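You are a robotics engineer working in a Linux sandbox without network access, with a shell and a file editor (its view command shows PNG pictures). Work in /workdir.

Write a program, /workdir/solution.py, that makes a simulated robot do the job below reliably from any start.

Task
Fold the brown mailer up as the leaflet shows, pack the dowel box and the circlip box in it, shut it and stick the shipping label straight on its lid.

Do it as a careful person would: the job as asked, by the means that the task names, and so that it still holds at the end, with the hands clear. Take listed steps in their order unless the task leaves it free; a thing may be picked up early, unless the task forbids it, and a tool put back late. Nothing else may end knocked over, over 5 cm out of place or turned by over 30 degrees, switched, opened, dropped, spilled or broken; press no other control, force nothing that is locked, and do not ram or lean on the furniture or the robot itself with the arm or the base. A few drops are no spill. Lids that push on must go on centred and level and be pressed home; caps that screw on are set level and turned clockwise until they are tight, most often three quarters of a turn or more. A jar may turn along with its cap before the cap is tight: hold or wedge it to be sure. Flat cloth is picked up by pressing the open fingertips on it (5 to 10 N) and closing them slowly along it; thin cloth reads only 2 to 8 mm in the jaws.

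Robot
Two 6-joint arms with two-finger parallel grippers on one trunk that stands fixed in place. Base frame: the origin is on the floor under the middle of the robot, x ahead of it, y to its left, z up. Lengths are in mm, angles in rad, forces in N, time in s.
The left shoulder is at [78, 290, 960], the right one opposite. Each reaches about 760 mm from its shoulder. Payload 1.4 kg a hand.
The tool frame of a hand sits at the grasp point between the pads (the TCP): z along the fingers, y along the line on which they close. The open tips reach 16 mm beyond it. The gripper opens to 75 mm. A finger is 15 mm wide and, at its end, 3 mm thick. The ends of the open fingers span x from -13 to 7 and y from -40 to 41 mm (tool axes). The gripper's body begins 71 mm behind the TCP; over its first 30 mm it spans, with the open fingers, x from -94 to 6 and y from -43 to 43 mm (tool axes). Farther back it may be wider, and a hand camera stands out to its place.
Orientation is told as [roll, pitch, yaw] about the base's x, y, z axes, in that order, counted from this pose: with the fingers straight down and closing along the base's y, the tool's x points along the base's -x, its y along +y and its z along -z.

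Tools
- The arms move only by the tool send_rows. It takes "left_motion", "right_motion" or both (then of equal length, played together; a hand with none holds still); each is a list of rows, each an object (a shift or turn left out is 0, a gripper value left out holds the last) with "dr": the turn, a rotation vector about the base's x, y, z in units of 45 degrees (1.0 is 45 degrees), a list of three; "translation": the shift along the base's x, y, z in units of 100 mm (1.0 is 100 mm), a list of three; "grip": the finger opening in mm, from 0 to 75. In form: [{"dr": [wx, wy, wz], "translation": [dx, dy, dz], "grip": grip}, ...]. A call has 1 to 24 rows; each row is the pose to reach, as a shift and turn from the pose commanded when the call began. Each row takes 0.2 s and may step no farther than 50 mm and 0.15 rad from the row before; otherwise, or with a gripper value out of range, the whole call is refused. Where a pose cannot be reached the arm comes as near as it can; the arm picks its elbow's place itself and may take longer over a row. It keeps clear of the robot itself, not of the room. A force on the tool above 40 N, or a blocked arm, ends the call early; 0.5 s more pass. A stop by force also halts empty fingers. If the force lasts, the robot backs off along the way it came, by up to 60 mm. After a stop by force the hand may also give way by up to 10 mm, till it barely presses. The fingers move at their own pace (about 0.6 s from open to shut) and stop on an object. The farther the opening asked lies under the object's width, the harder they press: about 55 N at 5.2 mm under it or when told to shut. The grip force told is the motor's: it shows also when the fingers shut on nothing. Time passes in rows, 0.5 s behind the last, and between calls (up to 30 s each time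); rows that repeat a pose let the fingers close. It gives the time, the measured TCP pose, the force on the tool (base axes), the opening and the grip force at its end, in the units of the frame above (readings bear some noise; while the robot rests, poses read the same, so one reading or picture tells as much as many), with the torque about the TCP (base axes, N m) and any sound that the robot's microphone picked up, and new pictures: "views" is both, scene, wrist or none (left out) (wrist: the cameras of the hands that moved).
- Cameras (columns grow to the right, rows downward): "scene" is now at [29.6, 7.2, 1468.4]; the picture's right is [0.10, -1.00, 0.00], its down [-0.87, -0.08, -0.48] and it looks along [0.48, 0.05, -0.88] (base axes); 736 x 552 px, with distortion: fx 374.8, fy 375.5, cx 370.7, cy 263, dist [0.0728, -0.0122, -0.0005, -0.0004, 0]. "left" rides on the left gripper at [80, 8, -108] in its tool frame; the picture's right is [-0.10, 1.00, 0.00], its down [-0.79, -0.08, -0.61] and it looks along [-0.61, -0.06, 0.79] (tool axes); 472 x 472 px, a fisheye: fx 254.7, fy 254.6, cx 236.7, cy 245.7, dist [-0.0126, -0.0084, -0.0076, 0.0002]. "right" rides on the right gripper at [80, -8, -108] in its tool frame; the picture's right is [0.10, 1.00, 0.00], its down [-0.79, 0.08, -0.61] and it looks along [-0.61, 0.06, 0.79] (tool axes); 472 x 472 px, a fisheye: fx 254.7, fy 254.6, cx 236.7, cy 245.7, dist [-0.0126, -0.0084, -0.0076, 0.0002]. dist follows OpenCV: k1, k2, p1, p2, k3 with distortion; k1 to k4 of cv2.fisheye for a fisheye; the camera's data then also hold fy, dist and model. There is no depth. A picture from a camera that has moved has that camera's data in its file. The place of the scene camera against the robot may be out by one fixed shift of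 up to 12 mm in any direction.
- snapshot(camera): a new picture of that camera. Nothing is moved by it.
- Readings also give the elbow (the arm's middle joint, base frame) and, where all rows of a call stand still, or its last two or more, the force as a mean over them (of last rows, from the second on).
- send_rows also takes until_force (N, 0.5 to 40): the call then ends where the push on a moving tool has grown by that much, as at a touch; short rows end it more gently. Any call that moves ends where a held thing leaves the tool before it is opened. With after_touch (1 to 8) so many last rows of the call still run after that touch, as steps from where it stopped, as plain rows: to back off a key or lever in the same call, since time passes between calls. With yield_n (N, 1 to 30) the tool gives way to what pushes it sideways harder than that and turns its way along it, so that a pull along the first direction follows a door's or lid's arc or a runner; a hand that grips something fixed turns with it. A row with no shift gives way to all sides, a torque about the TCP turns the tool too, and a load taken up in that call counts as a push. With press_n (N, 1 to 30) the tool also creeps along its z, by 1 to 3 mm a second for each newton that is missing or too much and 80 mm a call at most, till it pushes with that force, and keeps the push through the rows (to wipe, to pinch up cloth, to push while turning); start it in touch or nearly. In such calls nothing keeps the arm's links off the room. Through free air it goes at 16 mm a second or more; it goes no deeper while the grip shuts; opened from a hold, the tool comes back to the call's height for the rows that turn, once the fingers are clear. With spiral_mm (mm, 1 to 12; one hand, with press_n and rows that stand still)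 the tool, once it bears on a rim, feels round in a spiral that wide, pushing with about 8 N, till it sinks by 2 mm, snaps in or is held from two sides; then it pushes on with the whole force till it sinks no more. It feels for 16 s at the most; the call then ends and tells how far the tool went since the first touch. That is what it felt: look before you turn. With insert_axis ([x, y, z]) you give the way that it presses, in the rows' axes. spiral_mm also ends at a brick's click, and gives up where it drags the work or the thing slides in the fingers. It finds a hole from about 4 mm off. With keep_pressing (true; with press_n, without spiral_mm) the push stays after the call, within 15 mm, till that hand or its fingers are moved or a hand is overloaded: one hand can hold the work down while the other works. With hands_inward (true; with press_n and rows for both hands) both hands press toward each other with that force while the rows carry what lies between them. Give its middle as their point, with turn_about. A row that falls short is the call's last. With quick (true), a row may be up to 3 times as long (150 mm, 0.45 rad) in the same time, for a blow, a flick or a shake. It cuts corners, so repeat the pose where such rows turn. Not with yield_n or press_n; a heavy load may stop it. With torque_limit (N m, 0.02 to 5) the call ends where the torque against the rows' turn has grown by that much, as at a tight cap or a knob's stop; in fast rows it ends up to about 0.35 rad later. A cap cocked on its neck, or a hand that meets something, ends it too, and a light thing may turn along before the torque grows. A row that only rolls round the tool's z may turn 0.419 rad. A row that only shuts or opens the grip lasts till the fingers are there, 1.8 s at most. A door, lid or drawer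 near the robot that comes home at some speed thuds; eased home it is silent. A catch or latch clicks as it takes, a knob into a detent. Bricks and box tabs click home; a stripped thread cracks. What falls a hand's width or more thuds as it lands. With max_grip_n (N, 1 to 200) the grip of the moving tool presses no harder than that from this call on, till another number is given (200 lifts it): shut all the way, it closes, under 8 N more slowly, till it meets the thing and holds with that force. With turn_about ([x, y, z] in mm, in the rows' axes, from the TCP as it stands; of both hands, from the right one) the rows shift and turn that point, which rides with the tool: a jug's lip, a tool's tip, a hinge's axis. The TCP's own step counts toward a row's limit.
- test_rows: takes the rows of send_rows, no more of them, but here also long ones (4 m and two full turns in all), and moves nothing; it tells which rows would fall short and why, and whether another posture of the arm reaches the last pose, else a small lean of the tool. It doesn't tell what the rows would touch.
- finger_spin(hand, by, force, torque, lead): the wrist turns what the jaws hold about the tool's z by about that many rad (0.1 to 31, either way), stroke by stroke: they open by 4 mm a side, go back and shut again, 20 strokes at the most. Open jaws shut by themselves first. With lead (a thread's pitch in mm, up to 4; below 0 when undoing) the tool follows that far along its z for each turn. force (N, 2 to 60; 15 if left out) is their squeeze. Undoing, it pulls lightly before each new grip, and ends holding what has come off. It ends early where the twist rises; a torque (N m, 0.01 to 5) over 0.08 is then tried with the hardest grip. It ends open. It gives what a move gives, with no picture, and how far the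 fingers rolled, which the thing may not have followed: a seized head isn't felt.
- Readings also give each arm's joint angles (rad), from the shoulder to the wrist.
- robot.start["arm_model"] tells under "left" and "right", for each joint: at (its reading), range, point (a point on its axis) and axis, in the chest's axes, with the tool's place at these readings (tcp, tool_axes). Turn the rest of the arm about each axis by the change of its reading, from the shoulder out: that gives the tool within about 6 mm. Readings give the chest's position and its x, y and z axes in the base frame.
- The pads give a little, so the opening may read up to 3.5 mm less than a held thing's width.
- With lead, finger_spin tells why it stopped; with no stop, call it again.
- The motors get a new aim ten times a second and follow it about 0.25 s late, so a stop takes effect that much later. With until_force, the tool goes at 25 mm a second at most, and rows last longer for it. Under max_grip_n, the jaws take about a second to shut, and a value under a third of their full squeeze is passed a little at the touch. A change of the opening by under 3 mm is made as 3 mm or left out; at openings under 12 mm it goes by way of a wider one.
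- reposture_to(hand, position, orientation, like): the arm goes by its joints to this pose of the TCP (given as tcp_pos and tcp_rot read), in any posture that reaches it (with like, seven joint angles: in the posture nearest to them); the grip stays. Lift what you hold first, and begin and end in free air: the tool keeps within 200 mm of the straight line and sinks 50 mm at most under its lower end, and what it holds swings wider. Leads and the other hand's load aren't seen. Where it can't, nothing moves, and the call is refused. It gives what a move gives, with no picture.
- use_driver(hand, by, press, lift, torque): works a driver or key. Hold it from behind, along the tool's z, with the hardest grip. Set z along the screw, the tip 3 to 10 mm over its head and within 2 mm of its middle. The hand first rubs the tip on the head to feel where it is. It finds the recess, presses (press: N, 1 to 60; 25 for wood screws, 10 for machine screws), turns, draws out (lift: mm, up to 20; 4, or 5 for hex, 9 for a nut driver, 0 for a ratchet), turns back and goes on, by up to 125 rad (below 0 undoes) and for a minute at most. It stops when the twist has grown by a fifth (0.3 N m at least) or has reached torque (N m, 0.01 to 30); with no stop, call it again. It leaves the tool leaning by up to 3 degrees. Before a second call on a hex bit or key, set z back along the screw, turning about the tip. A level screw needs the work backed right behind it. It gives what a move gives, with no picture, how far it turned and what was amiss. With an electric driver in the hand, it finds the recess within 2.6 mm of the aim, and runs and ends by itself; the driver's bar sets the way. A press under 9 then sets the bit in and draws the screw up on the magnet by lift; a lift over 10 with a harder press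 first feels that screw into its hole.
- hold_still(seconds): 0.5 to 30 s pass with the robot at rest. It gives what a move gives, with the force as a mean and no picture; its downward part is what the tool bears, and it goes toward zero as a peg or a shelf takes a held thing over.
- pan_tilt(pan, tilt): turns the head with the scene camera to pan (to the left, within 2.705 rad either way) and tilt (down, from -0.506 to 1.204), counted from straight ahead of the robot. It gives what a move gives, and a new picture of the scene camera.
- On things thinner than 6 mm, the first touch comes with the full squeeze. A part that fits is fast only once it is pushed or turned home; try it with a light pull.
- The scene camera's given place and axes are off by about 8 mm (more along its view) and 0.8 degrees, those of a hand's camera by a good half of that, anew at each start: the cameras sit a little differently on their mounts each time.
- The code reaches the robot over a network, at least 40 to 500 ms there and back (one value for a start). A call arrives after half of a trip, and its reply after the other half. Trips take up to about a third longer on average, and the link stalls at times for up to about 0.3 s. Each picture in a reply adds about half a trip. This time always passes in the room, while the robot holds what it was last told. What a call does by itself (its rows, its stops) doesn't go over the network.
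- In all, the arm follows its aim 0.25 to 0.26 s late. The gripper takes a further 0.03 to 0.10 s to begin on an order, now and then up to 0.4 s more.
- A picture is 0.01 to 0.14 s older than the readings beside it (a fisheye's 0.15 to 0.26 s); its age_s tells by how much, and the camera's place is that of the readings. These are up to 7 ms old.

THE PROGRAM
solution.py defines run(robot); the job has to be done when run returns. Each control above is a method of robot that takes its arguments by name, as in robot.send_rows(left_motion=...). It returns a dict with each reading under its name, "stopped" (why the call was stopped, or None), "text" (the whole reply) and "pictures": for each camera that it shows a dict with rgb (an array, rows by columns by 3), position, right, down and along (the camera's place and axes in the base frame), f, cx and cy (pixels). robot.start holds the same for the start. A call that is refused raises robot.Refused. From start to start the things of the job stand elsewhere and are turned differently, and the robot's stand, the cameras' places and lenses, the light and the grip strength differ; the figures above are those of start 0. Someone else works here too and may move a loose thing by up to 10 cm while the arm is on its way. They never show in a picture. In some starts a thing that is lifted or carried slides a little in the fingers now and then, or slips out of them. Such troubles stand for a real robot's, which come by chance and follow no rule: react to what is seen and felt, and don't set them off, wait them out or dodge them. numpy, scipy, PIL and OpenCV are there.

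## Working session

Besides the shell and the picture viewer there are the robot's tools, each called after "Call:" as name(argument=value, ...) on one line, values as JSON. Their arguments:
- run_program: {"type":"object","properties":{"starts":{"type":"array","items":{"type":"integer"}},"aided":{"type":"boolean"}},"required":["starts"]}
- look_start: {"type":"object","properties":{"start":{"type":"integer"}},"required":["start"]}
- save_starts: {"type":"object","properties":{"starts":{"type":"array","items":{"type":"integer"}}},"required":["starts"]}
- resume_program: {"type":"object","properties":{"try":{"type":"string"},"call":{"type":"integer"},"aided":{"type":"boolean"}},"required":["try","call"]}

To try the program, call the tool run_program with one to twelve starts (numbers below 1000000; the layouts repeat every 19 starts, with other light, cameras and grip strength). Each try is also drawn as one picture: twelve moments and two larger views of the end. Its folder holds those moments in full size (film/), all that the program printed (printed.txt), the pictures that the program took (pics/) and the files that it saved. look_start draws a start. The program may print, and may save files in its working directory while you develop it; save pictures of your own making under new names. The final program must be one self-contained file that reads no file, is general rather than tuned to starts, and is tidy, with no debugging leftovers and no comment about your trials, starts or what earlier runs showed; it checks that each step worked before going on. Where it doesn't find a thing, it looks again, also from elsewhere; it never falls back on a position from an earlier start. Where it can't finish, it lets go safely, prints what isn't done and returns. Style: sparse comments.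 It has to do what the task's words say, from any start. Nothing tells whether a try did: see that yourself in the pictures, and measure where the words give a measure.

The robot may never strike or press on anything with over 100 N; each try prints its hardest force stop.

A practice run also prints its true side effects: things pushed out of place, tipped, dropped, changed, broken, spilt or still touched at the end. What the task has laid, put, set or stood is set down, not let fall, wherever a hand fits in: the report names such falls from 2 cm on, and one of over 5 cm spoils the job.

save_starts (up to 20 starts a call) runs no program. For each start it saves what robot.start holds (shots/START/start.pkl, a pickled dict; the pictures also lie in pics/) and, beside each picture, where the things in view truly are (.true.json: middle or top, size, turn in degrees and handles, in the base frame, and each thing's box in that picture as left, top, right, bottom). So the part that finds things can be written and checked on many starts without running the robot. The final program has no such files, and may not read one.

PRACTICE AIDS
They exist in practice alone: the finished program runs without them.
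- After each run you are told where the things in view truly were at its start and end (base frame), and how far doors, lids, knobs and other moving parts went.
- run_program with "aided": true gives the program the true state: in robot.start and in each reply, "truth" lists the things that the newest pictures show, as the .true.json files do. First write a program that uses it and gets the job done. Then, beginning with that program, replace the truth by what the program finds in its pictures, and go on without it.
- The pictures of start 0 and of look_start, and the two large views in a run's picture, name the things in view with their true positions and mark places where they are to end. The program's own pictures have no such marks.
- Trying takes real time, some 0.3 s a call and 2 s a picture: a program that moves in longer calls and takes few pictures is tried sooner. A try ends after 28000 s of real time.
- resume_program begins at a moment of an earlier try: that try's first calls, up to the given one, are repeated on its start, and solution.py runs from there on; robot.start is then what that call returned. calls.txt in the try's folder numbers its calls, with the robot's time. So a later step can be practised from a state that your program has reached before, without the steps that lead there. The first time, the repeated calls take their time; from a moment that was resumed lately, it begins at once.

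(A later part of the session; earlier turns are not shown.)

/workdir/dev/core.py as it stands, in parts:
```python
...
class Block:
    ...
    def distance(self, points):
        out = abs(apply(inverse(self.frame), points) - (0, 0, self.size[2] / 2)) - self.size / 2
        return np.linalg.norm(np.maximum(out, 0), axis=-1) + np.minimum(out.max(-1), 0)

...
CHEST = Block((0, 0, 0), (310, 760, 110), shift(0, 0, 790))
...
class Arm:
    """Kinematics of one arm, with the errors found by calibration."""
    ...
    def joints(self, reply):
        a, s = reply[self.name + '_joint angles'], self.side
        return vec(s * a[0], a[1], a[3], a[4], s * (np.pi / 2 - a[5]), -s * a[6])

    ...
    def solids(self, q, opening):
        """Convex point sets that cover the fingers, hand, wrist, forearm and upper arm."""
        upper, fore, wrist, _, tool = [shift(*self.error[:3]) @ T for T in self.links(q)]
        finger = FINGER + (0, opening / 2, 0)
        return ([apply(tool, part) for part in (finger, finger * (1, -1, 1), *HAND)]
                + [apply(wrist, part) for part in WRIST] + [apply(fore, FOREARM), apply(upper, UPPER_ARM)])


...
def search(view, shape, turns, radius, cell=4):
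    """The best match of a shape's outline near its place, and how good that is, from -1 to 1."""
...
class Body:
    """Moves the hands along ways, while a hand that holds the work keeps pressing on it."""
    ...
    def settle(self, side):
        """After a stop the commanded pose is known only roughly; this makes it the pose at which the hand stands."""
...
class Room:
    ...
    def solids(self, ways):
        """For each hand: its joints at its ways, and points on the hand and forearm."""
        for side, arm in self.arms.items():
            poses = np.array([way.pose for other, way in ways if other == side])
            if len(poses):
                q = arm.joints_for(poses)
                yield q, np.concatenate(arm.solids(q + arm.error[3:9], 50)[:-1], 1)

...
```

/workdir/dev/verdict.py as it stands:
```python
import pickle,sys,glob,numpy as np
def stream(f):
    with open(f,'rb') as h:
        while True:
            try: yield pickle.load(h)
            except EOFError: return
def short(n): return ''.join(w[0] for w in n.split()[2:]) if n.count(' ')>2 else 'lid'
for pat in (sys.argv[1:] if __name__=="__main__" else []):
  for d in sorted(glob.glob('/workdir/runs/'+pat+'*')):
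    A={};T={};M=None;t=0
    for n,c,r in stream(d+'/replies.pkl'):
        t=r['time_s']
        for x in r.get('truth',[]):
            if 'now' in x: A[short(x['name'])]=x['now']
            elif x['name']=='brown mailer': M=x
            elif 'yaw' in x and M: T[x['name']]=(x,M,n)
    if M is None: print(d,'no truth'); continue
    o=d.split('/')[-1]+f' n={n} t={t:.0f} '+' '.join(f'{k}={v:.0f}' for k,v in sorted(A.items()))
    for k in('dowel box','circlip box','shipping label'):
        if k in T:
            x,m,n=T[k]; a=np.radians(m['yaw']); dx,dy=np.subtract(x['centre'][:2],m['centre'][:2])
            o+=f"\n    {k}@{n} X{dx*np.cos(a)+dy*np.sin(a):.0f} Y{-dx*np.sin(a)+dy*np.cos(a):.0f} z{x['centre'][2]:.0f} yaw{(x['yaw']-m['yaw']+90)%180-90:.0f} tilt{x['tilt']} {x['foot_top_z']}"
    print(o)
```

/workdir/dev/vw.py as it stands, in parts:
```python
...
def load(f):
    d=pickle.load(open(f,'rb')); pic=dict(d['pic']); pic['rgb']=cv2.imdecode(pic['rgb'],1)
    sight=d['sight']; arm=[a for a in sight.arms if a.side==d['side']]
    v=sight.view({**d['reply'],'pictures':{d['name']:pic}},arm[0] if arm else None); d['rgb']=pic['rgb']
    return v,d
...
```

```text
truly, at the start (base frame, mm): brown mailer middle [277.0, 10.0, 741.0], turned -81.0 degrees; dowel box middle [508.0, -240.0, 748.0], turned 139.0 degrees; brown mailer inside top [281.0, 11.0, 743.0], turned -81.0 degrees; circlip box middle [401.0, -318.0, 749.0], turned 117.0 degrees; shipping label middle [383.0, 297.0, 815.0], turned -53.0 degrees; brown mailer right inner wall middle [306.0, -173.0, 741.0], turned to 0.0 degrees (shut 90.0, open 0.0); brown mailer right wall top middle [301.0, -140.0, 741.0], turned to 0.0 degrees (shut 90.0, open 0.0); brown mailer right outer wall middle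 [295.0, -107.0, 741.0], turned to -0.0 degrees (shut 90.0, open 0.0); brown mailer right back ear middle [376.0, -84.0, 741.0], turned to 0.0 degrees (shut 90.0, open 0.0); brown mailer left outer wall middle [258.0, 128.0, 741.0], turned to -0.0 degrees (shut 90.0, open 0.0); brown mailer front wall middle [194.0, -3.0, 741.0], turned to -0.0 degrees (shut 90.0, open 0.0); brown mailer back wall middle [360.0, 24.0, 741.0], turned to -0.0 degrees (shut 90.0, open 0.0); brown mailer left front ear middle [177.0, 105.0, 741.0], turned to -0.0 degrees (shut 90.0, open 0.0); brown mailer right lid wing middle [458.0, -61.0, 741.0], turned to 0.0 degrees (shut 90.0, open 0.0); brown mailer left back ear middle [342.0, 131.0, 741.0], turned to 0.0 degrees (shut 90.0, open 0.0); brown mailer left wall top middle [253.0, 161.0, 741.0], turned to 0.0 degrees (shut 90.0, open 0.0)
truly, at the end (base frame, mm): brown mailer middle [380.0, -53.0, 741.0], turned -89.0 degrees; brown mailer inside top [384.0, -53.0, 743.0], turned -89.0 degrees; shipping label middle [385.0, -76.0, 802.0], turned -92.0 degrees; lead boot middle [249.0, 495.0, 749.0], turned -90.0 degrees; lead boot middle [249.0, 550.0, 749.0], turned -90.0 degrees; lead boot middle [249.0, 605.0, 749.0], turned -90.0 degrees; ignition lead middle [400.0, 489.0, 745.0]; label feeder middle [417.0, 323.0, 777.0], turned -53.0 degrees; ignition lead middle [400.0, 544.0, 745.0]; ignition lead middle [400.0, 599.0, 745.0]; brown mailer right wall top middle [381.0, -138.0, 802.0], turned to 90.7 degrees (shut 90.0, open 0.0); brown mailer right front ear middle [351.0, -138.0, 771.0], turned to 89.5 degrees (shut 90.0, open 0.0); brown mailer right outer wall middle [381.0, -141.0, 772.0], turned to 89.5 degrees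 (shut 90.0, open 0.0); brown mailer right inner wall middle [381.0, -134.0, 772.0], turned to 88.6 degrees (shut 90.0, open 0.0); brown mailer right lid wing middle [382.0, -125.0, 778.0], turned to 103.1 degrees (shut 90.0, open 0.0); lead boot middle [551.0, 495.0, 749.0], turned -90.0 degrees
truly, parts that move: brown mailer right inner wall turns from 90 (shut) to 0 (open) degrees: 0 at the start, -1.8 to 107.6 on the way, 88.6 at the end; brown mailer right wall top turns from 90 (shut) to 0 (open) degrees: 0 at the start, 0 to 99.4 on the way, 90.7 at the end; brown mailer right outer wall turns from 90 (shut) to 0 (open) degrees: -0 at the start, -0 to 90.4 on the way, 89.5 at the end; brown mailer right back ear turns from 90 (shut) to 0 (open) degrees: 0 at the start, -28.1 to 135.6 on the way, 89.5 at the end; brown mailer left outer wall turns from 90 (shut) to 0 (open) degrees: -0 at the start, -0 to 90.5 on the way, 89.6 at the end; brown mailer front wall turns from 90 (shut) to 0 (open) degrees: -0 at the start, -0 to 160.2 on the way, 89.3 at the end; brown mailer back wall turns from 90 (shut) to 0 (open) degrees: -0 at the start, -0 to 148.6 on the way, 91.1 at the end; brown mailer left front ear turns from 90 (shut) to 0 (open) degrees: -0 at the start, -75.4 to 155.4 on the way, 89.5 at the end
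end

start 140: the program ran to its end; ended at 770 s after 332 calls; force stops 0; side effects: none; picture: runs/114_start140/film.png
truly, at the start (base frame, mm): brown mailer middle [445.0, -102.0, 741.0], turned -71.0 degrees; dowel box middle [648.0, -342.0, 748.0], turned 105.0 degrees; brown mailer inside top [448.0, -100.0, 743.0], turned -71.0 degrees; circlip box middle [553.0, -357.0, 749.0], turned -104.0 degrees; shipping label middle [648.0, 209.0, 815.0], turned -105.0 degrees; brown mailer left front ear middle [330.0, -27.0, 741.0], turned to -0.0 degrees (shut 90.0, open 0.0); brown mailer left inner wall middle [383.0, 74.0, 741.0], turned to 0.0 degrees (shut 90.0, open 0.0); brown mailer left wall top middle [394.0, 43.0, 741.0], turned to 0.0 degrees (shut 90.0, open 0.0); brown mailer left outer wall middle [405.0, 11.0, 741.0], turned to -0.0 degrees (shut 90.0, open 0.0); brown mailer right front ear middle [402.0, -232.0, 741.0], turned to -0.0 degrees (shut 90.0, open 0.0); brown mailer front wall middle [365.0, -129.0, 741.0], turned to 0.0 degrees (shut 90.0, open 0.0); brown mailer left back ear middle [487.0, 28.0, 741.0], turned to 0.0 degrees (shut 90.0, open 0.0); brown mailer right outer wall middle [484.0, -214.0, 741.0], turned to -0.0 degrees (shut 90.0, open 0.0); brown mailer right wall top middle [495.0, -246.0, 741.0], turned to 0.0 degrees (shut 90.0, open 0.0); brown mailer right inner wall middle [506.0, -277.0, 741.0], turned to 0.0 degrees (shut 90.0, open 0.0); brown mailer back wall middle [524.0, -74.0, 741.0], turned to -0.0 degrees (shut 90.0, open 0.0)
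truly, at the end (base frame, mm): brown mailer middle [408.0, -15.0, 741.0], turned -92.0 degrees; brown mailer inside top [412.0, -15.0, 743.0], turned -92.0 degrees; shipping label middle [410.0, -37.0, 802.0], turned -92.0 degrees; lead boot middle [399.0, 495.0, 749.0], turned -90.0 degrees; lead boot middle [399.0, 550.0, 749.0], turned -90.0 degrees; lead boot middle [399.0, 605.0, 749.0], turned -90.0 degrees; ignition lead middle [550.0, 489.0, 745.0]; ignition lead middle [550.0, 544.0, 745.0]; brown mailer right wall top middle [404.0, -100.0, 803.0], turned to 90.1 degrees (shut 90.0, open 0.0); brown mailer right front ear middle [374.0, -99.0, 771.0], turned to 89.5 degrees (shut 90.0, open 0.0); ignition lead middle [550.0, 599.0, 745.0]; brown mailer right outer wall middle [404.0, -103.0, 772.0], turned to 89.5 degrees (shut 90.0, open 0.0); brown mailer right inner wall middle [404.0, -96.0, 773.0], turned to 89.2 degrees (shut 90.0, open 0.0); brown mailer right lid wing middle [406.0, -87.0, 778.0], turned to 103.1 degrees (shut 90.0, open 0.0)
truly, parts that move: brown mailer left front ear turns from 90 (shut) to 0 (open) degrees: -0 at the start, -75.7 to 154.8 on the way, 89.5 at the end; brown mailer left inner wall turns from 90 (shut) to 0 (open) degrees: 0 at the start, -2.7 to 110.4 on the way, 89.5 at the end; brown mailer left wall top turns from 90 (shut) to 0 (open) degrees: 0 at the start, 0 to 95.9 on the way, 89.9 at the end; brown mailer left outer wall turns from 90 (shut) to 0 (open) degrees: -0 at the start, -0 to 90.5 on the way, 89.5 at the end; brown mailer right front ear turns from 90 (shut) to 0 (open) degrees: -0 at the start, -75.7 to 154.8 on the way, 89.5 at the end; brown mailer front wall turns from 90 (shut) to 0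 (open) degrees: 0 at the start, 0 to 160.3 on the way, 89.3 at the end; brown mailer left back ear turns from 90 (shut) to 0 (open) degrees: 0 at the start, -29.5 to 133.9 on the way, 89.5 at the end; brown mailer right outer wall turns from 90 (shut) to 0 (open) degrees: -0 at the start, -0 to 90.5 on the way, 89.5 at the end
end

start 141: the program ran to its end; ended at 739 s after 355 calls; force stops 0; side effects: none; picture: runs/114_start141/film.png
truly, at the start (base frame, mm): brown mailer middle [363.0, -17.0, 741.0], turned -109.0 degrees; dowel box middle [456.0, -320.0, 748.0], turned 109.0 degrees; brown mailer inside top [366.0, -19.0, 743.0], turned -109.0 degrees; circlip box middle [302.0, -329.0, 749.0], turned -26.0 degrees; shipping label middle [492.0, 254.0, 815.0], turned -79.0 degrees; brown mailer right inner wall middle [301.0, -193.0, 741.0], turned to 0.0 degrees (shut 90.0, open 0.0); brown mailer right wall top middle [312.0, -162.0, 741.0], turned to 0.0 degrees (shut 90.0, open 0.0); brown mailer right outer wall middle [323.0, -130.0, 741.0], turned to -0.0 degrees (shut 90.0, open 0.0); brown mailer right back ear middle [405.0, -147.0, 741.0], turned to 0.0 degrees (shut 90.0, open 0.0); brown mailer left front ear middle [320.0, 113.0, 741.0], turned to -0.0 degrees (shut 90.0, open 0.0); brown mailer front wall middle [283.0, 11.0, 741.0], turned to 0.0 degrees (shut 90.0, open 0.0); brown mailer right front ear middle [248.0, -92.0, 741.0], turned to -0.0 degrees (shut 90.0, open 0.0); brown mailer right lid wing middle [488.0, -166.0, 741.0], turned to 0.0 degrees (shut 90.0, open 0.0); brown mailer left outer wall middle [402.0, 95.0, 741.0], turned to -0.0 degrees (shut 90.0, open 0.0); brown mailer left wall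 top middle [413.0, 127.0, 741.0], turned to 0.0 degrees (shut 90.0, open 0.0); brown mailer left inner wall middle [424.0, 158.0, 741.0], turned to 0.0 degrees (shut 90.0, open 0.0)
truly, at the end (base frame, mm): brown mailer middle [364.0, -17.0, 741.0], turned -87.0 degrees; brown mailer inside top [368.0, -17.0, 743.0], turned -87.0 degrees; circlip box middle [367.0, 16.0, 752.0], turned 3.0 degrees; shipping label middle [368.0, -35.0, 802.0], turned -86.0 degrees; lead boot middle [249.0, 445.0, 749.0], turned -90.0 degrees; lead boot middle [249.0, 500.0, 749.0], turned -90.0 degrees; lead boot middle [249.0, 555.0, 749.0], turned -90.0 degrees; ignition lead middle [400.0, 439.0, 745.0]; ignition lead middle [400.0, 494.0, 745.0]; ignition lead middle [400.0, 549.0, 745.0]; lead boot middle [551.0, 445.0, 749.0], turned -90.0 degrees; brown mailer right wall top middle [369.0, -102.0, 803.0], turned to 81.7 degrees (shut 90.0, open 0.0); lead boot middle [551.0, 500.0, 749.0], turned -90.0 degrees; brown mailer right front ear middle [339.0, -103.0, 771.0], turned to 89.5 degrees (shut 90.0, open 0.0); label feeder middle [534.0, 262.0, 777.0], turned -79.0 degrees; lead boot middle [551.0, 555.0, 749.0], turned -90.0 degrees
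truly, parts that move: brown mailer right inner wall turns from 90 (shut) to 0 (open) degrees: 0 at the start, -1.4 to 102.2 on the way, 97.5 at the end; brown mailer right wall top turns from 90 (shut) to 0 (open) degrees: 0 at the start, 0 to 99.3 on the way, 81.7 at the end; brown mailer right outer wall turns from 90 (shut) to 0 (open) degrees: -0 at the start, -0 to 90.4 on the way, 89.6 at the end; brown mailer right back ear turns from 90 (shut) to 0 (open) degrees: 0 at the start, -28.7 to 132.5 on the way, 89.5 at the end; brown mailer left front ear turns from 90 (shut) to 0 (open) degrees: -0 at the start, -75.6 to 155.7 on the way, 89.5 at the end; brown mailer front wall turns from 90 (shut) to 0 (open) degrees: 0 at the start, 0 to 160.3 on the way, 89.3 at the end; brown mailer right front ear turns from 90 (shut) to 0 (open) degrees: -0 at the start, -75.6 to 157.1 on the way, 89.5 at the end; brown mailer right lid wing turns from 90 (shut) to 0 (open) degrees: 0 at the start, -1.5 to 172 on the way, 103.2 at the end
end

start 142: the program ran to its end; ended at 832 s after 357 calls; force stops 0; side effects: none; picture: runs/114_start142/film.png
truly, at the start (base frame, mm): brown mailer middle [385.0, -100.0, 741.0], turned -94.0 degrees; dowel box middle [484.0, -343.0, 748.0], turned 98.0 degrees; brown mailer inside top [389.0, -101.0, 743.0], turned -94.0 degrees; circlip box middle [658.0, -277.0, 749.0], turned 8.0 degrees; shipping label middle [639.0, 240.0, 815.0], turned -110.0 degrees; brown mailer left front ear middle [310.0, 14.0, 741.0], turned to -0.0 degrees (shut 90.0, open 0.0); brown mailer front wall middle [301.0, -95.0, 741.0], turned to -0.0 degrees (shut 90.0, open 0.0); brown mailer left outer wall middle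 [394.0, 18.0, 741.0], turned to -0.0 degrees (shut 90.0, open 0.0); brown mailer left wall top middle [396.0, 52.0, 741.0], turned to 0.0 degrees (shut 90.0, open 0.0); brown mailer left inner wall middle [398.0, 85.0, 741.0], turned to 0.0 degrees (shut 90.0, open 0.0); brown mailer right front ear middle [295.0, -203.0, 741.0], turned to -0.0 degrees (shut 90.0, open 0.0); brown mailer right wall top middle [374.0, -253.0, 741.0], turned to 0.0 degrees (shut 90.0, open 0.0); brown mailer right outer wall middle [377.0, -219.0, 741.0], turned to -0.0 degrees (shut 90.0, open 0.0); brown mailer right inner wall middle [372.0, -286.0, 741.0], turned to 0.0 degrees (shut 90.0, open 0.0); brown mailer left back ear middle [476.0, 2.0, 741.0], turned to 0.0 degrees (shut 90.0, open 0.0); brown mailer right back ear middle [460.0, -215.0, 741.0], turned to 0.0 degrees (shut 90.0, open 0.0)
truly, at the end (base frame, mm): brown mailer middle [385.0, -10.0, 741.0], turned -88.0 degrees; brown mailer inside top [389.0, -10.0, 743.0], turned -88.0 degrees; shipping label middle [387.0, -32.0, 802.0], turned -88.0 degrees; lead boot middle [349.0, 445.0, 749.0], turned -90.0 degrees; lead boot middle [349.0, 500.0, 749.0], turned -90.0 degrees; lead boot middle [349.0, 555.0, 749.0], turned -90.0 degrees; ignition lead middle [500.0, 439.0, 745.0]; ignition lead middle [500.0, 494.0, 745.0]; ignition lead middle [500.0, 549.0, 745.0]; brown mailer right wall top middle [388.0, -95.0, 803.0], turned to 90.4 degrees (shut 90.0, open 0.0); brown mailer right front ear middle [357.0, -96.0, 771.0], turned to 89.5 degrees (shut 90.0, open 0.0); brown mailer right outer wall middle [388.0, -98.0, 772.0], turned to 89.5 degrees (shut 90.0, open 0.0); brown mailer right inner wall middle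 [388.0, -91.0, 772.0], turned to 89.0 degrees (shut 90.0, open 0.0); brown mailer right lid wing middle [388.0, -82.0, 778.0], turned to 103.1 degrees (shut 90.0, open 0.0); brown mailer left wall top middle [381.0, 75.0, 803.0], turned to 87.9 degrees (shut 90.0, open 0.0)
truly, parts that move: brown mailer left front ear turns from 90 (shut) to 0 (open) degrees: -0 at the start, -74.6 to 155.8 on the way, 89.5 at the end; brown mailer front wall turns from 90 (shut) to 0 (open) degrees: -0 at the start, -0 to 160 on the way, 89.3 at the end; brown mailer left outer wall turns from 90 (shut) to 0 (open) degrees: -0 at the start, -0 to 90.4 on the way, 89.5 at the end; brown mailer left wall top turns from 90 (shut) to 0 (open) degrees: 0 at the start, 0 to 98.7 on the way, 87.9 at the end; brown mailer left inner wall turns from 90 (shut) to 0 (open) degrees: 0 at the start, -0.9 to 101.2 on the way, 91.5 at the end; brown mailer right front ear turns from 90 (shut) to 0 (open) degrees: -0 at the start, -74.6 to 154.9 on the way, 89.5 at the end; brown mailer right wall top turns from 90 (shut) to 0 (open) degrees: 0 at the start, 0 to 98.6 on the way, 90.4 at the end; brown mailer right outer wall turns from 90 (shut) to 0 (open) degrees: -0 at the start, -0 to 90.5 on the way, 89.5 at the end
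end

start 143: the program ran to its end; ended at 851 s after 375 calls; force stops 0; side effects: none; picture: runs/114_start143/film.png
truly, at the start (base frame, mm): brown mailer middle [251.0, -86.0, 741.0], turned -64.0 degrees; dowel box middle [408.0, -221.0, 748.0], turned -75.0 degrees; brown mailer inside top [254.0, -84.0, 743.0], turned -64.0 degrees; circlip box middle [539.0, -240.0, 749.0], turned -155.0 degrees; shipping label middle [429.0, 332.0, 815.0], turned -82.0 degrees; brown mailer left lid wing middle [359.0, 76.0, 741.0], turned to 0.0 degrees (shut 90.0, open 0.0); brown mailer left back ear middle [279.0, 48.0, 741.0], turned to 0.0 degrees (shut 90.0, open 0.0); brown mailer left wall top middle [185.0, 52.0, 741.0], turned to 0.0 degrees (shut 90.0, open 0.0); brown mailer lid middle [402.0, -14.0, 741.0], turned to -0.0 degrees (shut 90.0, open 0.0); brown mailer left outer wall middle [200.0, 21.0, 741.0], turned to -0.0 degrees (shut 90.0, open 0.0); brown mailer right wall top middle [317.0, -224.0, 741.0], turned to 0.0 degrees (shut 90.0, open 0.0); brown mailer left inner wall middle [171.0, 82.0, 741.0], turned to 0.0 degrees (shut 90.0, open 0.0); brown mailer right inner wall middle [331.0, -254.0, 741.0], turned to 0.0 degrees (shut 90.0, open 0.0); brown mailer right outer wall middle [302.0, -194.0, 741.0], turned to -0.0 degrees (shut 90.0, open 0.0); brown mailer back wall middle [327.0, -50.0, 741.0], turned to -0.0 degrees (shut 90.0, open 0.0); brown mailer right back ear middle [373.0, -149.0, 741.0], turned to 0.0 degrees (shut 90.0, open 0.0)
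truly, at the end (base frame, mm): brown mailer middle [394.0, -12.0, 741.0], turned -84.0 degrees; brown mailer inside top [398.0, -11.0, 743.0], turned -84.0 degrees; shipping label middle [400.0, -27.0, 802.0], turned -84.0 degrees; lead boot middle [199.0, 495.0, 749.0], turned -90.0 degrees; lead boot middle [199.0, 550.0, 749.0], turned -90.0 degrees; ignition lead middle [350.0, 489.0, 745.0]; ignition lead middle [350.0, 544.0, 745.0]; lead boot middle [199.0, 605.0, 749.0], turned -90.0 degrees; ignition lead middle [350.0, 599.0, 745.0]; label feeder middle [472.0, 338.0, 777.0], turned -82.0 degrees; lead boot middle [501.0, 495.0, 749.0], turned -90.0 degrees; lead boot middle [501.0, 550.0, 749.0], turned -90.0 degrees; lead boot middle [501.0, 605.0, 749.0], turned -90.0 degrees; brown mailer right wall top middle [402.0, -97.0, 803.0], turned to 80.6 degrees (shut 90.0, open 0.0); brown mailer right front ear middle [372.0, -99.0, 771.0], turned to 89.5 degrees (shut 90.0, open 0.0); brown mailer left wall top middle [385.0, 73.0, 803.0], turned to 81.2 degrees (shut 90.0, open 0.0)
truly, parts that move: brown mailer left lid wing turns from 90 (shut) to 0 (open) degrees: 0 at the start, -1.5 to 172 on the way, 103.1 at the end; brown mailer left back ear turns from 90 (shut) to 0 (open) degrees: 0 at the start, -30.3 to 154.3 on the way, 89.5 at the end; brown mailer left wall top turns from 90 (shut) to 0 (open) degrees: 0 at the start, 0 to 98.5 on the way, 81.2 at the end; brown mailer lid turns from 90 (shut) to 0 (open) degrees: -0 at the start, -56.5 to 91.5 on the way, 91.5 at the end; brown mailer left outer wall turns from 90 (shut) to 0 (open) degrees: -0 at the start, -0 to 90.4 on the way, 89.6 at the end; brown mailer right wall top turns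 from 90 (shut) to 0 (open) degrees: 0 at the start, 0 to 89.1 on the way, 80.6 at the end; brown mailer left inner wall turns from 90 (shut) to 0 (open) degrees: 0 at the start, 0 to 108.4 on the way, 98 at the end; brown mailer right inner wall turns from 90 (shut) to 0 (open) degrees: 0 at the start, -2 to 110.7 on the way, 98.6 at the end
end

start 144: the program ran to its end; ended at 778 s after 352 calls; force stops 0; side effects: none; picture: runs/114_start144/film.png
truly, at the start (base frame, mm): brown mailer middle [439.0, 31.0, 741.0], turned -83.0 degrees; dowel box middle [637.0, -212.0, 748.0], turned 139.0 degrees; brown mailer inside top [443.0, 31.0, 743.0], turned -83.0 degrees; circlip box middle [529.0, -292.0, 749.0], turned 0.0 degrees; shipping label middle [578.0, 273.0, 815.0], turned -69.0 degrees; brown mailer right front ear middle [369.0, -87.0, 741.0], turned to -0.0 degrees (shut 90.0, open 0.0); brown mailer left front ear middle [344.0, 129.0, 741.0], turned to -0.0 degrees (shut 90.0, open 0.0); brown mailer right wall top middle [457.0, -121.0, 741.0], turned to 0.0 degrees (shut 90.0, open 0.0); brown mailer front wall middle [356.0, 21.0, 741.0], turned to 0.0 degrees (shut 90.0, open 0.0); brown mailer right outer wall middle [453.0, -87.0, 741.0], turned to -0.0 degrees (shut 90.0, open 0.0); brown mailer right inner wall middle [461.0, -154.0, 741.0], turned to 0.0 degrees (shut 90.0, open 0.0); brown mailer left outer wall middle [425.0, 149.0, 741.0], turned to -0.0 degrees (shut 90.0, open 0.0); brown mailer left wall top middle [421.0, 183.0, 741.0], turned to 0.0 degrees (shut 90.0, open 0.0); brown mailer left inner wall middle [418.0, 216.0, 741.0], turned to 0.0 degrees (shut 90.0, open 0.0); brown mailer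 left back ear middle [509.0, 148.0, 741.0], turned to 0.0 degrees (shut 90.0, open 0.0); brown mailer right back ear middle [534.0, -67.0, 741.0], turned to 0.0 degrees (shut 90.0, open 0.0)
truly, at the end (base frame, mm): brown mailer middle [385.0, -3.0, 741.0], turned -86.0 degrees; dowel box middle [394.0, -31.0, 751.0], turned -176.0 degrees; brown mailer inside top [389.0, -3.0, 743.0], turned -86.0 degrees; shipping label middle [388.0, -20.0, 802.0], turned -86.0 degrees; lead boot middle [349.0, 495.0, 749.0], turned -90.0 degrees; lead boot middle [349.0, 550.0, 749.0], turned -90.0 degrees; lead boot middle [349.0, 605.0, 749.0], turned -90.0 degrees; ignition lead middle [500.0, 489.0, 745.0]; ignition lead middle [500.0, 544.0, 745.0]; ignition lead middle [500.0, 599.0, 745.0]; brown mailer right wall top middle [391.0, -88.0, 803.0], turned to 81.3 degrees (shut 90.0, open 0.0); brown mailer left wall top middle [379.0, 82.0, 803.0], turned to 85.5 degrees (shut 90.0, open 0.0); brown mailer right front ear middle [360.0, -90.0, 771.0], turned to 89.5 degrees (shut 90.0, open 0.0); brown mailer left front ear middle [349.0, 79.0, 771.0], turned to 89.5 degrees (shut 90.0, open 0.0); brown mailer right outer wall middle [391.0, -92.0, 772.0], turned to 89.6 degrees (shut 90.0, open 0.0); brown mailer left outer wall middle [379.0, 85.0, 772.0], turned to 89.6 degrees (shut 90.0, open 0.0)
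truly, parts that move: brown mailer right front ear turns from 90 (shut) to 0 (open) degrees: -0 at the start, -74 to 154.6 on the way, 89.5 at the end; brown mailer left front ear turns from 90 (shut) to 0 (open) degrees: -0 at the start, -74 to 155.9 on the way, 89.5 at the end; brown mailer right wall top turns from 90 (shut) to 0 (open) degrees: 0 at the start, 0 to 94.9 on the way, 81.3 at the end; brown mailer front wall turns from 90 (shut) to 0 (open) degrees: 0 at the start, 0 to 159.8 on the way, 89.3 at the end; brown mailer right outer wall turns from 90 (shut) to 0 (open) degrees: -0 at the start, -0 to 90.4 on the way, 89.6 at the end; brown mailer right inner wall turns from 90 (shut) to 0 (open) degrees: 0 at the start, 0 to 110.5 on the way, 98 at the end; brown mailer left outer wall turns from 90 (shut) to 0 (open) degrees: -0 at the start, -0 to 90.4 on the way, 89.6 at the end; brown mailer left wall top turns from 90 (shut) to 0 (open) degrees: 0 at the start, 0 to 98.7 on the way, 85.5 at the end
end
```

```bash
cd /workdir
python dev/verdict.py 114 | grep -v "^ " | cut -c1-170; grep -n "== 1 " -A14 runs/114_start137/log.txt | cut -c1-170; sed -n '/== 8 /,$p' runs/114_start137/log.txt | cut -c1-170; cat src/d_vision.py | sed -n '/^def find_box/,/^def find_label/p'; grep -n "^BOXES" -A3 src/*.py; grep -n "def box_grasp" -A6 src/*.py
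```

```text
114_start119 n=439 t=996 bw=91 fw=89 lbe=90 lfe=90 lid=91 liw=87 llw=103 low=90 lwt=93 rbe=90 rfe=90 riw=94 rlw=103 row=90 rwt=86 tf=88
114_start133 n=352 t=745 bw=91 fw=89 lbe=90 lfe=90 lid=91 liw=89 llw=103 low=90 lwt=90 rbe=90 rfe=90 riw=94 rlw=102 row=90 rwt=85 tf=88
114_start134 n=377 t=808 bw=91 fw=89 lbe=90 lfe=90 lid=91 liw=95 llw=103 low=90 lwt=84 rbe=90 rfe=90 riw=98 rlw=100 row=90 rwt=81 tf=88
114_start135 n=339 t=798 bw=91 fw=89 lbe=90 lfe=90 lid=91 liw=88 llw=103 low=90 lwt=92 rbe=90 rfe=90 riw=92 rlw=103 row=90 rwt=87 tf=88
114_start136 n=360 t=778 bw=91 fw=89 lbe=90 lfe=90 lid=91 liw=91 llw=103 low=90 lwt=88 rbe=90 rfe=90 riw=95 rlw=102 row=90 rwt=84 tf=88
114_start137 n=324 t=595 bw=91 fw=91 lbe=90 lfe=90 lid=-24 liw=88 llw=-1 low=90 lwt=92 rbe=90 rfe=90 riw=99 rlw=-1 row=90 rwt=80 tf=0
114_start139 n=374 t=814 bw=91 fw=89 lbe=90 lfe=90 lid=91 liw=97 llw=103 low=90 lwt=82 rbe=90 rfe=90 riw=89 rlw=103 row=90 rwt=91 tf=88
114_start140 n=332 t=770 bw=91 fw=89 lbe=90 lfe=90 lid=91 liw=90 llw=103 low=90 lwt=90 rbe=90 rfe=90 riw=89 rlw=103 row=90 rwt=90 tf=88
114_start141 n=355 t=739 bw=91 fw=89 lbe=90 lfe=90 lid=91 liw=94 llw=103 low=90 lwt=85 rbe=90 rfe=90 riw=98 rlw=103 row=90 rwt=82 tf=88
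114_start142 n=357 t=832 bw=91 fw=89 lbe=90 lfe=90 lid=91 liw=92 llw=103 low=90 lwt=88 rbe=90 rfe=90 riw=89 rlw=103 row=90 rwt=90 tf=88
114_start143 n=375 t=851 bw=91 fw=89 lbe=90 lfe=90 lid=92 liw=98 llw=103 low=90 lwt=81 rbe=90 rfe=90 riw=99 rlw=103 row=90 rwt=81 tf=88
114_start144 n=352 t=778 bw=91 fw=89 lbe=90 lfe=90 lid=91 liw=94 llw=103 low=90 lwt=86 rbe=90 rfe=90 riw=98 rlw=101 row=90 rwt=81 tf=88
6:23 == 1 making room t=29 real=324
7-25   fit blue [ 316. -365.   60.] share 0.97 err -3.9,-1.6,1.0 [1]
8-28   fit blue [ 315. -367.   59.] share 1.00 err -4.8,-3.6,-0.1 [1]
9-29 clear_table/stage_box/pick_box R[303.  21.   7.] lag[1. 1. 2.] f[ 0. -1.  0.] g66.8 M354,-57,-100 
10-30 clear_table/stage_box/pick_box R[302.  21.   5.] lag[1. 1. 2.] f[ 1. -0.  2.] g44.1 M354,-57,-100 
11-31 clear_table/stage_box/pick_box R[303.  21.  47.] lag[-0. -3. -2.] f[-0. -1. -1.] g44.1 M354,-57,-100 
12-33 clear_table/stage_box/put_box R[386.  10.  47.] lag[ 1. -1. -1.] f[ 0.  2. -1.] g44.1 M354,-57,-100 
13-34   fit blue [ 3.  1. -1.] share 0.94 err -6.0,-4.9,-0.9 [1]
14-35 clear_table/stage_box/put_box R[385.  14.   7.] lag[ 0. -2.  2.] f[-0.  0.  4.] g44.1 M354,-57,-100 
15-36 clear_table/stage_box/put_box R[385.  14.   7.] lag[ 1. -1.  1.] f[-0. -0. -0.] g65.1 M354,-57,-100 
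16-37 clear_table/stage_box/put_box R[385.  14.  47.] lag[ 0. -2. -3.] f[ 0.  0. -1.] g65.1 M354,-57,-100 
17-39   fit blue [ 300. -436.    1.] share 0.72 err -4.1,0.6,0.9 [1]
18-40   fit green [ 514. -354.  -79.] share 0.95 err -4.2,-2.0,0.2 [1]
19-40 == 2 bringing the mailer within reach t=91 real=382
20-42   fit card [ 352.  -59. -100.] share 0.99 err -1.9,-1.5,-0.3  [1]
211 == 8 packing t=475 real=1202
213 pack/slide/carry L[  3. -83.  42.] lag[-2. -0.  1.] f[-2.  0.  3.] g2.4 M368,-54,-97 lid=-24
214 pack/slide/carry L[  5. -83.  42.] lag[-3. -1.  1.] f[-2.  0.  2.] g2.4 M367,-57,-97 
215   fit card [366. -61. -97.] share 0.75 err -1.4,-3.7,-0.2  [1]
216 pack/slide/carry/renew_hold L[-52. -52.  42.] lag[-4. -0. -1.] f[-1. -2. 14.] g2.4 M368,-58,-97 
217 pack/slide/release L[-52. -52.  87.] lag[-3. -3. -6.] f[ 0. -0.  0.] g27.6 M367,-59,-98 
220   fit card [365. -61. -98.] share 0.92 err -1.7,-2.3,-0.4 lid=-24(-24) [1]
221   fit blue [ 300. -439.   -1.] share 0.84 err -3.7,-2.0,-1.1 [1]
224   fit blue [ 300. -441.  180.] share 1.00 err -4.5,-3.7,-0.4 [1]
225 !! right hand out of reach, approached as far as the arm can: row 5 (row 5: the arm would meet the robot's body; short by 5.0 mm and 0.0 rad)
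226 !! right hand out of reach, approached as far as the arm can: row 1 (row 1: the arm would meet the robot's body; short by 7.0 mm and 0.0 rad)
226 pack/pack_box/pick_box R[386. -16.   7.] lag[ 1.  1. 14.] f[-0.  0.  1.] g66.8 M367,-59,-98 
227 !! right hand out of reach, approached as far as the arm can: row 1 (row 1: the arm would meet the robot's body; short by 6.0 mm and 0.0 rad)
228 !! right hand out of reach, approached as far as the arm can: row 1 (row 1: the arm would meet the robot's body; short by 8.0 mm and 0.0 rad)
229 !! right hand out of reach, approached as far as the arm can: row 1 (row 1: the arm would meet the robot's body; short by 8.0 mm and 0.0 rad)
230 !! right hand out of reach, approached as far as the arm can: row 1 (row 1: the arm would meet the robot's body; short by 8.0 mm and 0.0 rad)
231 !! right hand out of reach, approached as far as the arm can: row 1 (row 1: the arm would meet the robot's body; short by 8.0 mm and 0.0 rad)
231 pack/pack_box/pick_box R[385. -17.  -3.] lag[ 1. -1. 23.] f[-0. -1.  1.] g0.0 M367,-59,-98 
232 pack/pack_box/pick_box R[386. -16.  82.] lag[-1.  0. -4.] f[ 1. -1. -2.] g74.9 M367,-59,-98 
235   fit card [365. -61. -98.] share 0.93 err -1.8,-2.4,-0.4 lid=-25(-24) [1]
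236   fit blue [ 300. -439.   -1.] share 0.79 err -3.8,-2.0,-1.5 [1]
239   fit blue [ 299. -440.  180.] share 1.00 err -4.9,-3.4,-0.3 [1]
240 !! right hand out of reach, approached as far as the arm can: row 5 (row 5: the arm would meet the robot's body; short by 9.0 mm and 0.0 rad)
242 !! right hand out of reach, approached as far as the arm can: row 2 (row 2: the arm would meet the robot's body; short by 8.0 mm and 0.0 rad)
243 pack/pack_box/pick_box R[386. -17.   7.] lag[ 1.  2. 16.] f[-0. -0.  0.] g66.8 M367,-59,-98 
244 !! right hand out of reach, approached as far as the arm can: row 1 (row 1: the arm would meet the robot's body; short by 6.0 mm and 0.0 rad)
246 !! right hand out of reach, approached as far as the arm can: row 1 (row 1: the arm would meet the robot's body; short by 4.0 mm and 0.0 rad)
248 !! right hand out of reach, approached as far as the arm can: row 2 (row 2: the arm would meet the robot's body; short by 9.0 mm and 0.0 rad)
250 !! right hand out of reach, approached as far as the arm can: row 2 (row 2: the arm would meet the robot's body; short by 5.0 mm and 0.0 rad)
252 !! right hand out of reach, approached as far as the arm can: row 1 (row 1: the arm would meet the robot's body; short by 4.0 mm and 0.0 rad)
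253 pack/pack_box/pick_box R[385. -18.  -4.] lag[ 3.  6. 24.] f[-0. -0.  2.] g0.0 M367,-59,-98 
254 !! right hand out of reach, approached as far as the arm can: row 1 (row 1: the arm would meet the robot's body; short by 4.0 mm and 0.0 rad)
256 pack/pack_box/pick_box R[386. -17.  82.] lag[-2. -2. -4.] f[-1.  0. -2.] g74.9 M367,-59,-98 
258   fit card [365. -61. -98.] share 0.91 err -1.6,-2.3,-0.4 lid=-25(-24) [1]
259   fit blue [ 301. -438.    0.] share 0.83 err -3.1,-1.4,0.0 [1]
262   fit blue [ 300. -441.  180.] share 1.00 err -4.2,-3.6,-0.0 [1]
263 !! right hand out of reach, approached as far as the arm can: row 5 (row 5: the arm would meet the robot's body; short by 5.0 mm and 0.0 rad)
265 !! right hand out of reach, approached as far as the arm can: row 1 (row 1: the arm would meet the robot's body; short by 4.0 mm and 0.0 rad)
266 pack/pack_box/pick_box R[386. -16.   7.] lag[ 1.  2. 13.] f[ 1. -1.  1.] g66.8 M367,-59,-98 
267 !! right hand out of reach, approached as far as the arm can: row 2 (row 2: the arm would meet the robot's body; short by 7.0 mm and 0.0 rad)
269 !! right hand out of reach, approached as far as the arm can: row 2 (row 2: the arm would meet the robot's body; short by 4.0 mm and 0.0 rad)
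271 !! right hand out of reach, approached as far as the arm can: row 2 (row 2: the arm would meet the robot's body; short by 4.0 mm and 0.0 rad)
273 !! right hand out of reach, approached as far as the arm can: row 2 (row 2: the arm would meet the robot's body; short by 6.0 mm and 0.0 rad)
275 !! right hand out of reach, approached as far as the arm can: row 3 (row 3: the arm would meet the robot's body; short by 9.0 mm and 0.017 rad)
276 pack/pack_box/pick_box R[385. -18.  -2.] lag[ 4.  9. 21.] f[-1. -1.  4.] g0.0 M367,-59,-98 
277 pack/pack_box/pick_box R[386. -16.  82.] lag[-1. -1. -3.] f[-1. -1.  0.] g74.9 M367,-59,-98 
279   fit card [365. -61. -98.] share 0.92 err -1.7,-2.3,-0.4 lid=-25(-24) [1]
280   fit blue [ 303. -437.   -0.] share 0.84 err -3.1,-1.3,-0.1 [1]
283   fit blue [ 302. -440.  180.] share 1.00 err -4.0,-3.7,0.1 [1]
284 !! right hand out of reach, approached as far as the arm can: row 4 (row 4: the arm would meet the robot's body; short by 6.0 mm and 0.0 rad)
286 !! right hand out of reach, approached as far as the arm can: row 1 (row 1: the arm would meet the robot's body; short by 6.0 mm and 0.0 rad)
287 pack/pack_box/pick_box R[385. -14.   7.] lag[-0.  3. 22.] f[-1. -0.  0.] g66.8 M367,-59,-98 
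288 !! right hand out of reach, approached as far as the arm can: row 1 (row 1: the arm would meet the robot's body; short by 7.0 mm and 0.0 rad)
290 !! right hand out of reach, approached as far as the arm can: row 1 (row 1: the arm would meet the robot's body; short by 7.0 mm and 0.0 rad)
292 !! right hand out of reach, approached as far as the arm can: row 1 (row 1: the arm would meet the robot's body; short by 6.0 mm and 0.0 rad)
294 !! right hand out of reach, approached as far as the arm can: row 1 (row 1: the arm would meet the robot's body; short by 7.0 mm and 0.0 rad)
296 !! right hand out of reach, approached as far as the arm can: row 1 (row 1: the arm would meet the robot's body; short by 7.0 mm and 0.0 rad)
297 pack/pack_box/pick_box R[385. -16.  -8.] lag[ 0.  5. 37.] f[ 1. -0.  0.] g0.0 M367,-59,-98 
298 pack/pack_box/pick_box R[385. -14.  82.] lag[-1.  0. -3.] f[-0. -1.  0.] g74.9 M367,-59,-98 
300   fit card [365. -61. -98.] share 0.94 err -1.7,-2.3,-0.4 lid=-24(-24) [1]
301   fit blue [ 303. -437.    0.] share 0.79 err -3.0,-1.0,0.3 [1]
304   fit blue [ 301. -439.  180.] share 1.00 err -4.8,-3.4,0.2 [1]
305 !! right hand out of reach, approached as far as the arm can: row 4 (row 4: the arm would meet the robot's body; short by 7.0 mm and 0.0 rad)
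307 !! right hand out of reach, approached as far as the arm can: row 1 (row 1: the arm would meet the robot's body; short by 5.0 mm and 0.0 rad)
308 pack/pack_box/pick_box R[384. -15.   7.] lag[-1.  2. 23.] f[-0.  1. -0.] g66.8 M367,-59,-98 
309 !! right hand out of reach, approached as far as the arm can: row 1 (row 1: the arm would meet the robot's body; short by 8.0 mm and 0.0 rad)
311 !! right hand out of reach, approached as far as the arm can: row 1 (row 1: the arm would meet the robot's body; short by 8.0 mm and 0.0 rad)
313 !! right hand out of reach, approached as far as the arm can: row 1 (row 1: the arm would meet the robot's body; short by 8.0 mm and 0.0 rad)
315 !! right hand out of reach, approached as far as the arm can: row 1 (row 1: the arm would meet the robot's body; short by 7.0 mm and 0.0 rad)
317 !! right hand out of reach, approached as far as the arm can: row 1 (row 1: the arm would meet the robot's body; short by 7.0 mm and 0.0 rad)
318 pack/pack_box/pick_box R[385. -16.  -9.] lag[-1.  3. 39.] f[0. 0. 0.] g0.0 M367,-59,-98 
319 pack/pack_box/pick_box R[384. -15.  82.] lag[-0. -1. -3.] f[-1. -0. -1.] g74.9 M367,-59,-98 
321   fit card [365. -61. -98.] share 0.92 err -1.9,-2.3,-0.4 lid=-25(-24) [1]
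321 FAILED the circlip box is not in the mailer
def find_box(view, size, colour):
    xs, ys = np.arange(150, 850, 4), np.arange(-650, 300, 4)
    colours = cv2.blur(view.from_above(view.colours[colour] * view.free, xs, ys, TABLE + size[2]), (12, 12))
    for _ in range(5):
        _, amount, _, (j, i) = cv2.minMaxLoc(colours)
        box, value = search(view, Block((xs[i], ys[j], 0), size, ink=colour), range(-90, 90, 5), 36, 2)
        if amount > 0.25 and value > 0.6:
            return fit_shape([view], box, reach=6)[0]
        cv2.circle(colours, (j, i), 15, 0, -1)
    return None


def colour_inside(view, mailer, colour):
    """Area of a box's colour that shows over the mailer's floor."""
    uv = view.project(apply(mailer.frame, cuboid(range(-76, 77, 2), range(-46, 49, 2), [20])))
    return 4 * sample(view.colours[colour] * view.free, uv).sum()


def find_label(view, start, radius):
src/g_paths.py:307:BOXES = {'dowel box': ((85, 50, 17), 'green', (27, 6, -90)), 'circlip box': ((75, 45, 18), 'blue', (-33, 6, -90))}
src/g_paths.py-308-PACKING_PITCH = -22
src/g_paths.py-309-LABEL_SIZE, FEEDER_TOP, LABEL_SPOT = (60, 80, 0), 815.0, vec(20, 0, HEIGHT)
src/g_paths.py-310-LAID = vec(19, 4, 1.5)        # where a label that will lie right is seen while its near end is still held up
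src/g_paths.py:314:def box_grasp(size, pitch=PACKING_PITCH):
src/g_paths.py-315-    """Across a box, in its frame; the camera is toward its X."""
src/g_paths.py-316-    return Way((7, 0, size[2] - 11), rz(180) @ ry(pitch) @ DOWN, pace=8)
src/g_paths.py-317-
src/g_paths.py-318-
src/g_paths.py-319-def label_hand(point, turn, grip=None, pace=6):
src/g_paths.py-320-    """One finger above and one below the label; at no turn they point along it."""
```

View /workdir/runs/114_start137/film.png

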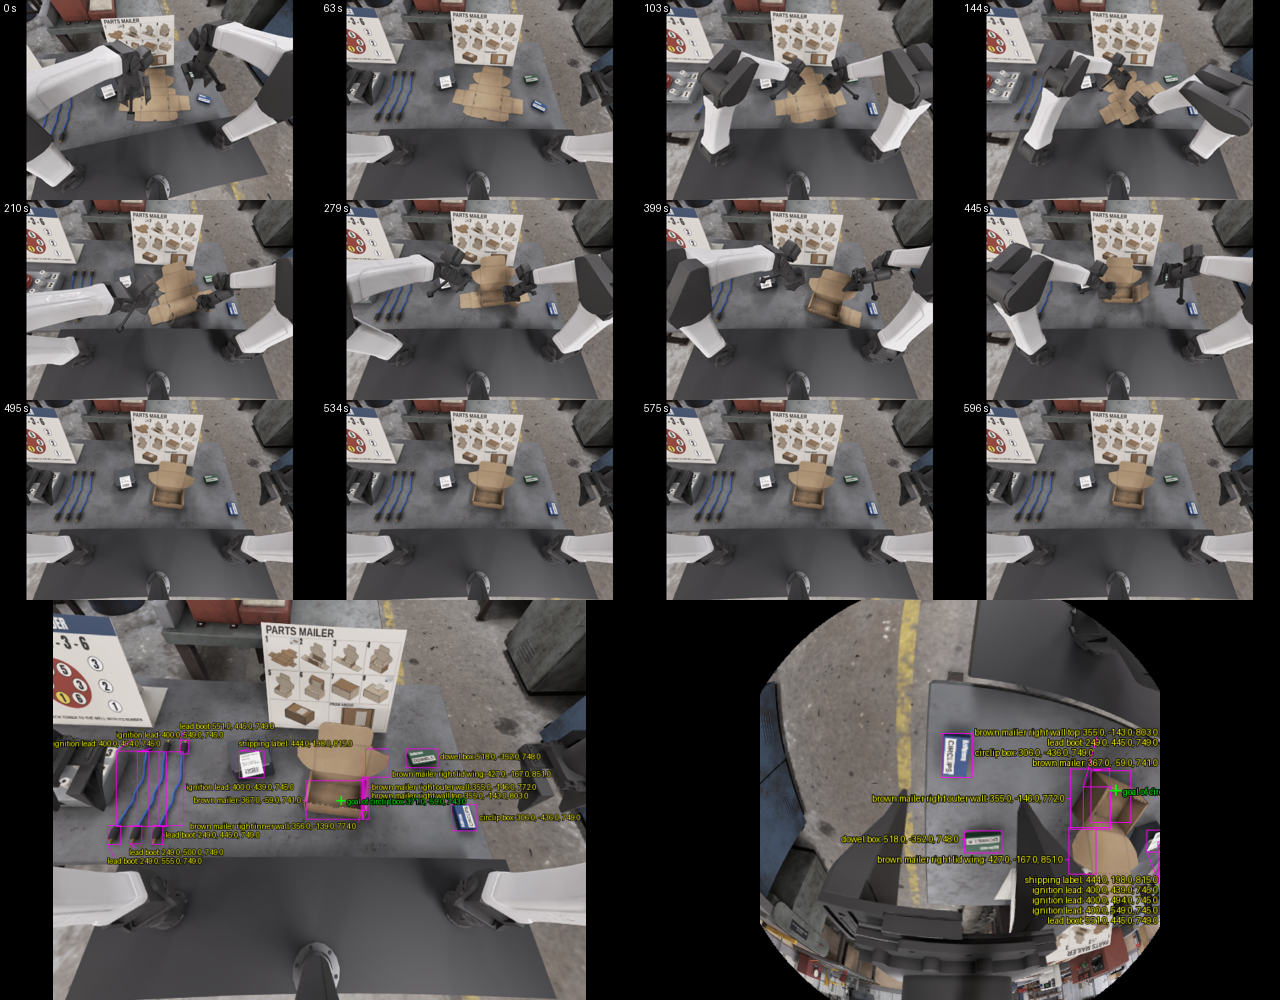

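```bash
cd /workdir && cat > /tmp/body.py <<'E'
import sys,glob,pickle,numpy as np,re
sys.path.insert(0,'/workdir/dev')
from core import *
np.set_printoptions(precision=1,suppress=True,linewidth=220)
def stream(f):
    with open(f,'rb') as h:
        while True:
            try: yield pickle.load(h)
            except EOFError: return
arms={'right':Arm(1),'left':Arm(-1)}
names=['f1','f2','body','shaft','stalk','cam','w1','w2','w3','fore','upper']
def show(tag,r,h):
    a=arms[h]; q=a.joints(r); s=a.solids(q,r[h+'_finger_gap'])
    d=[CHEST.distance(p).min() for p in s[:-1]]; i=int(np.argmin(d)); P=s[i][CHEST.distance(s[i]).argmin()]
    print(tag,h,'tcp',np.array(r[h+'_tcp_pos']),'q',np.degrees(q),names[i],'%.0f'%d[i],P,'cam',s[5].mean(0),'w1',s[6].mean(0))
for d in sorted(glob.glob('/workdir/runs/1[01][0-9]_*')):
    try: txt=open(d+'/log.txt').read()
    except: continue
    if "robot's body" not in txt: continue
    k=0
    for n,c,r in stream(d+'/replies.pkl'):
        m=re.search(r"(left|right) hand out of reach.*robot's body; short by ([\d.]+)",r['text'])
        if m and k<4: k+=1; show(d[-13:]+' %d short %s'%(n,m.group(2)),r,m.group(1))
        if '114_start137' in d and n in (29,35): show('ok %d'%n,r,'right')
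E
python /tmp/body.py
```

```text
s/103_start55 203 short 6.0 left tcp [358.9 218.6 761.5] q [-21.1  22.4 161.3 -50.4  13.6  10.1] cam 36 [188.2 211.  775.4] cam [213.8 229.2 776. ] w1 [305.5 205.3 952.3]
s/103_start55 204 short 8.0 left tcp [358.5 214.  761.3] q [-21.5  22.4 161.1 -50.1  12.9  10.4] cam 35 [187.3 208.9 776. ] cam [213.1 226.7 776.2] w1 [305.6 203.3 952.2]
s/103_start55 205 short 10.0 left tcp [358.5 214.  761.3] q [-21.5  22.4 161.1 -50.1  12.9  10.4] cam 35 [187.3 208.9 776. ] cam [213.1 226.7 776.2] w1 [305.6 203.3 952.2]
s/103_start55 206 short 18.0 left tcp [358.5 214.  761.3] q [-21.5  22.4 161.1 -50.1  12.9  10.4] cam 35 [187.3 208.9 776. ] cam [213.1 226.7 776.2] w1 [305.6 203.3 952.2]
ok 29 right tcp [ 321.9 -371.5  766. ] q [ -21.3   18.7  137.8   22.9   -5.  -103.3] f2 65 [ 215.4 -405.2  842.6] cam [ 373.2 -291.4  876.6] w1 [ 361.  -417.5  936.1]
ok 35 right tcp [ 303.5 -440.6  766.1] q [-27.5  25.2 127.3  22.2   1.9  23.8] cam 48 [ 190.2 -412.4  890.9] cam [ 206.6 -433.6  874.7] w1 [ 388.4 -471.   941.5]
/114_start137 225 short 5.0 right tcp [ 296.6 -443.7  779.6] q [-34.   11.9 143.9   3.9  11.7  27.8] cam 34 [ 151.2 -413.5  864.5] cam [ 171.5 -434.9  854.2] w1 [ 322.2 -476.7  972.4]
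/114_start137 226 short 7.0 right tcp [ 296.6 -443.6  779.5] q [-34.   11.9 143.9   3.9  11.7  27.8] cam 34 [ 151.2 -413.5  864.5] cam [ 171.5 -434.9  854.2] w1 [ 322.2 -476.7  972.4]
/114_start137 227 short 6.0 right tcp [ 295.8 -442.8  778.6] q [-34.2  12.2 143.9   4.   12.   28.2] cam 34 [ 150.1 -414.3  863.8] cam [ 170.5 -435.6  853.3] w1 [ 321.4 -477.7  970.7]
/114_start137 228 short 8.0 right tcp [ 295.8 -442.6  778.5] q [-34.1  12.2 143.9   4.1  11.9  28.2] cam 34 [ 150.  -414.   864.1] cam [ 170.4 -435.2  853.5] w1 [ 321.7 -477.1  970.6]
```

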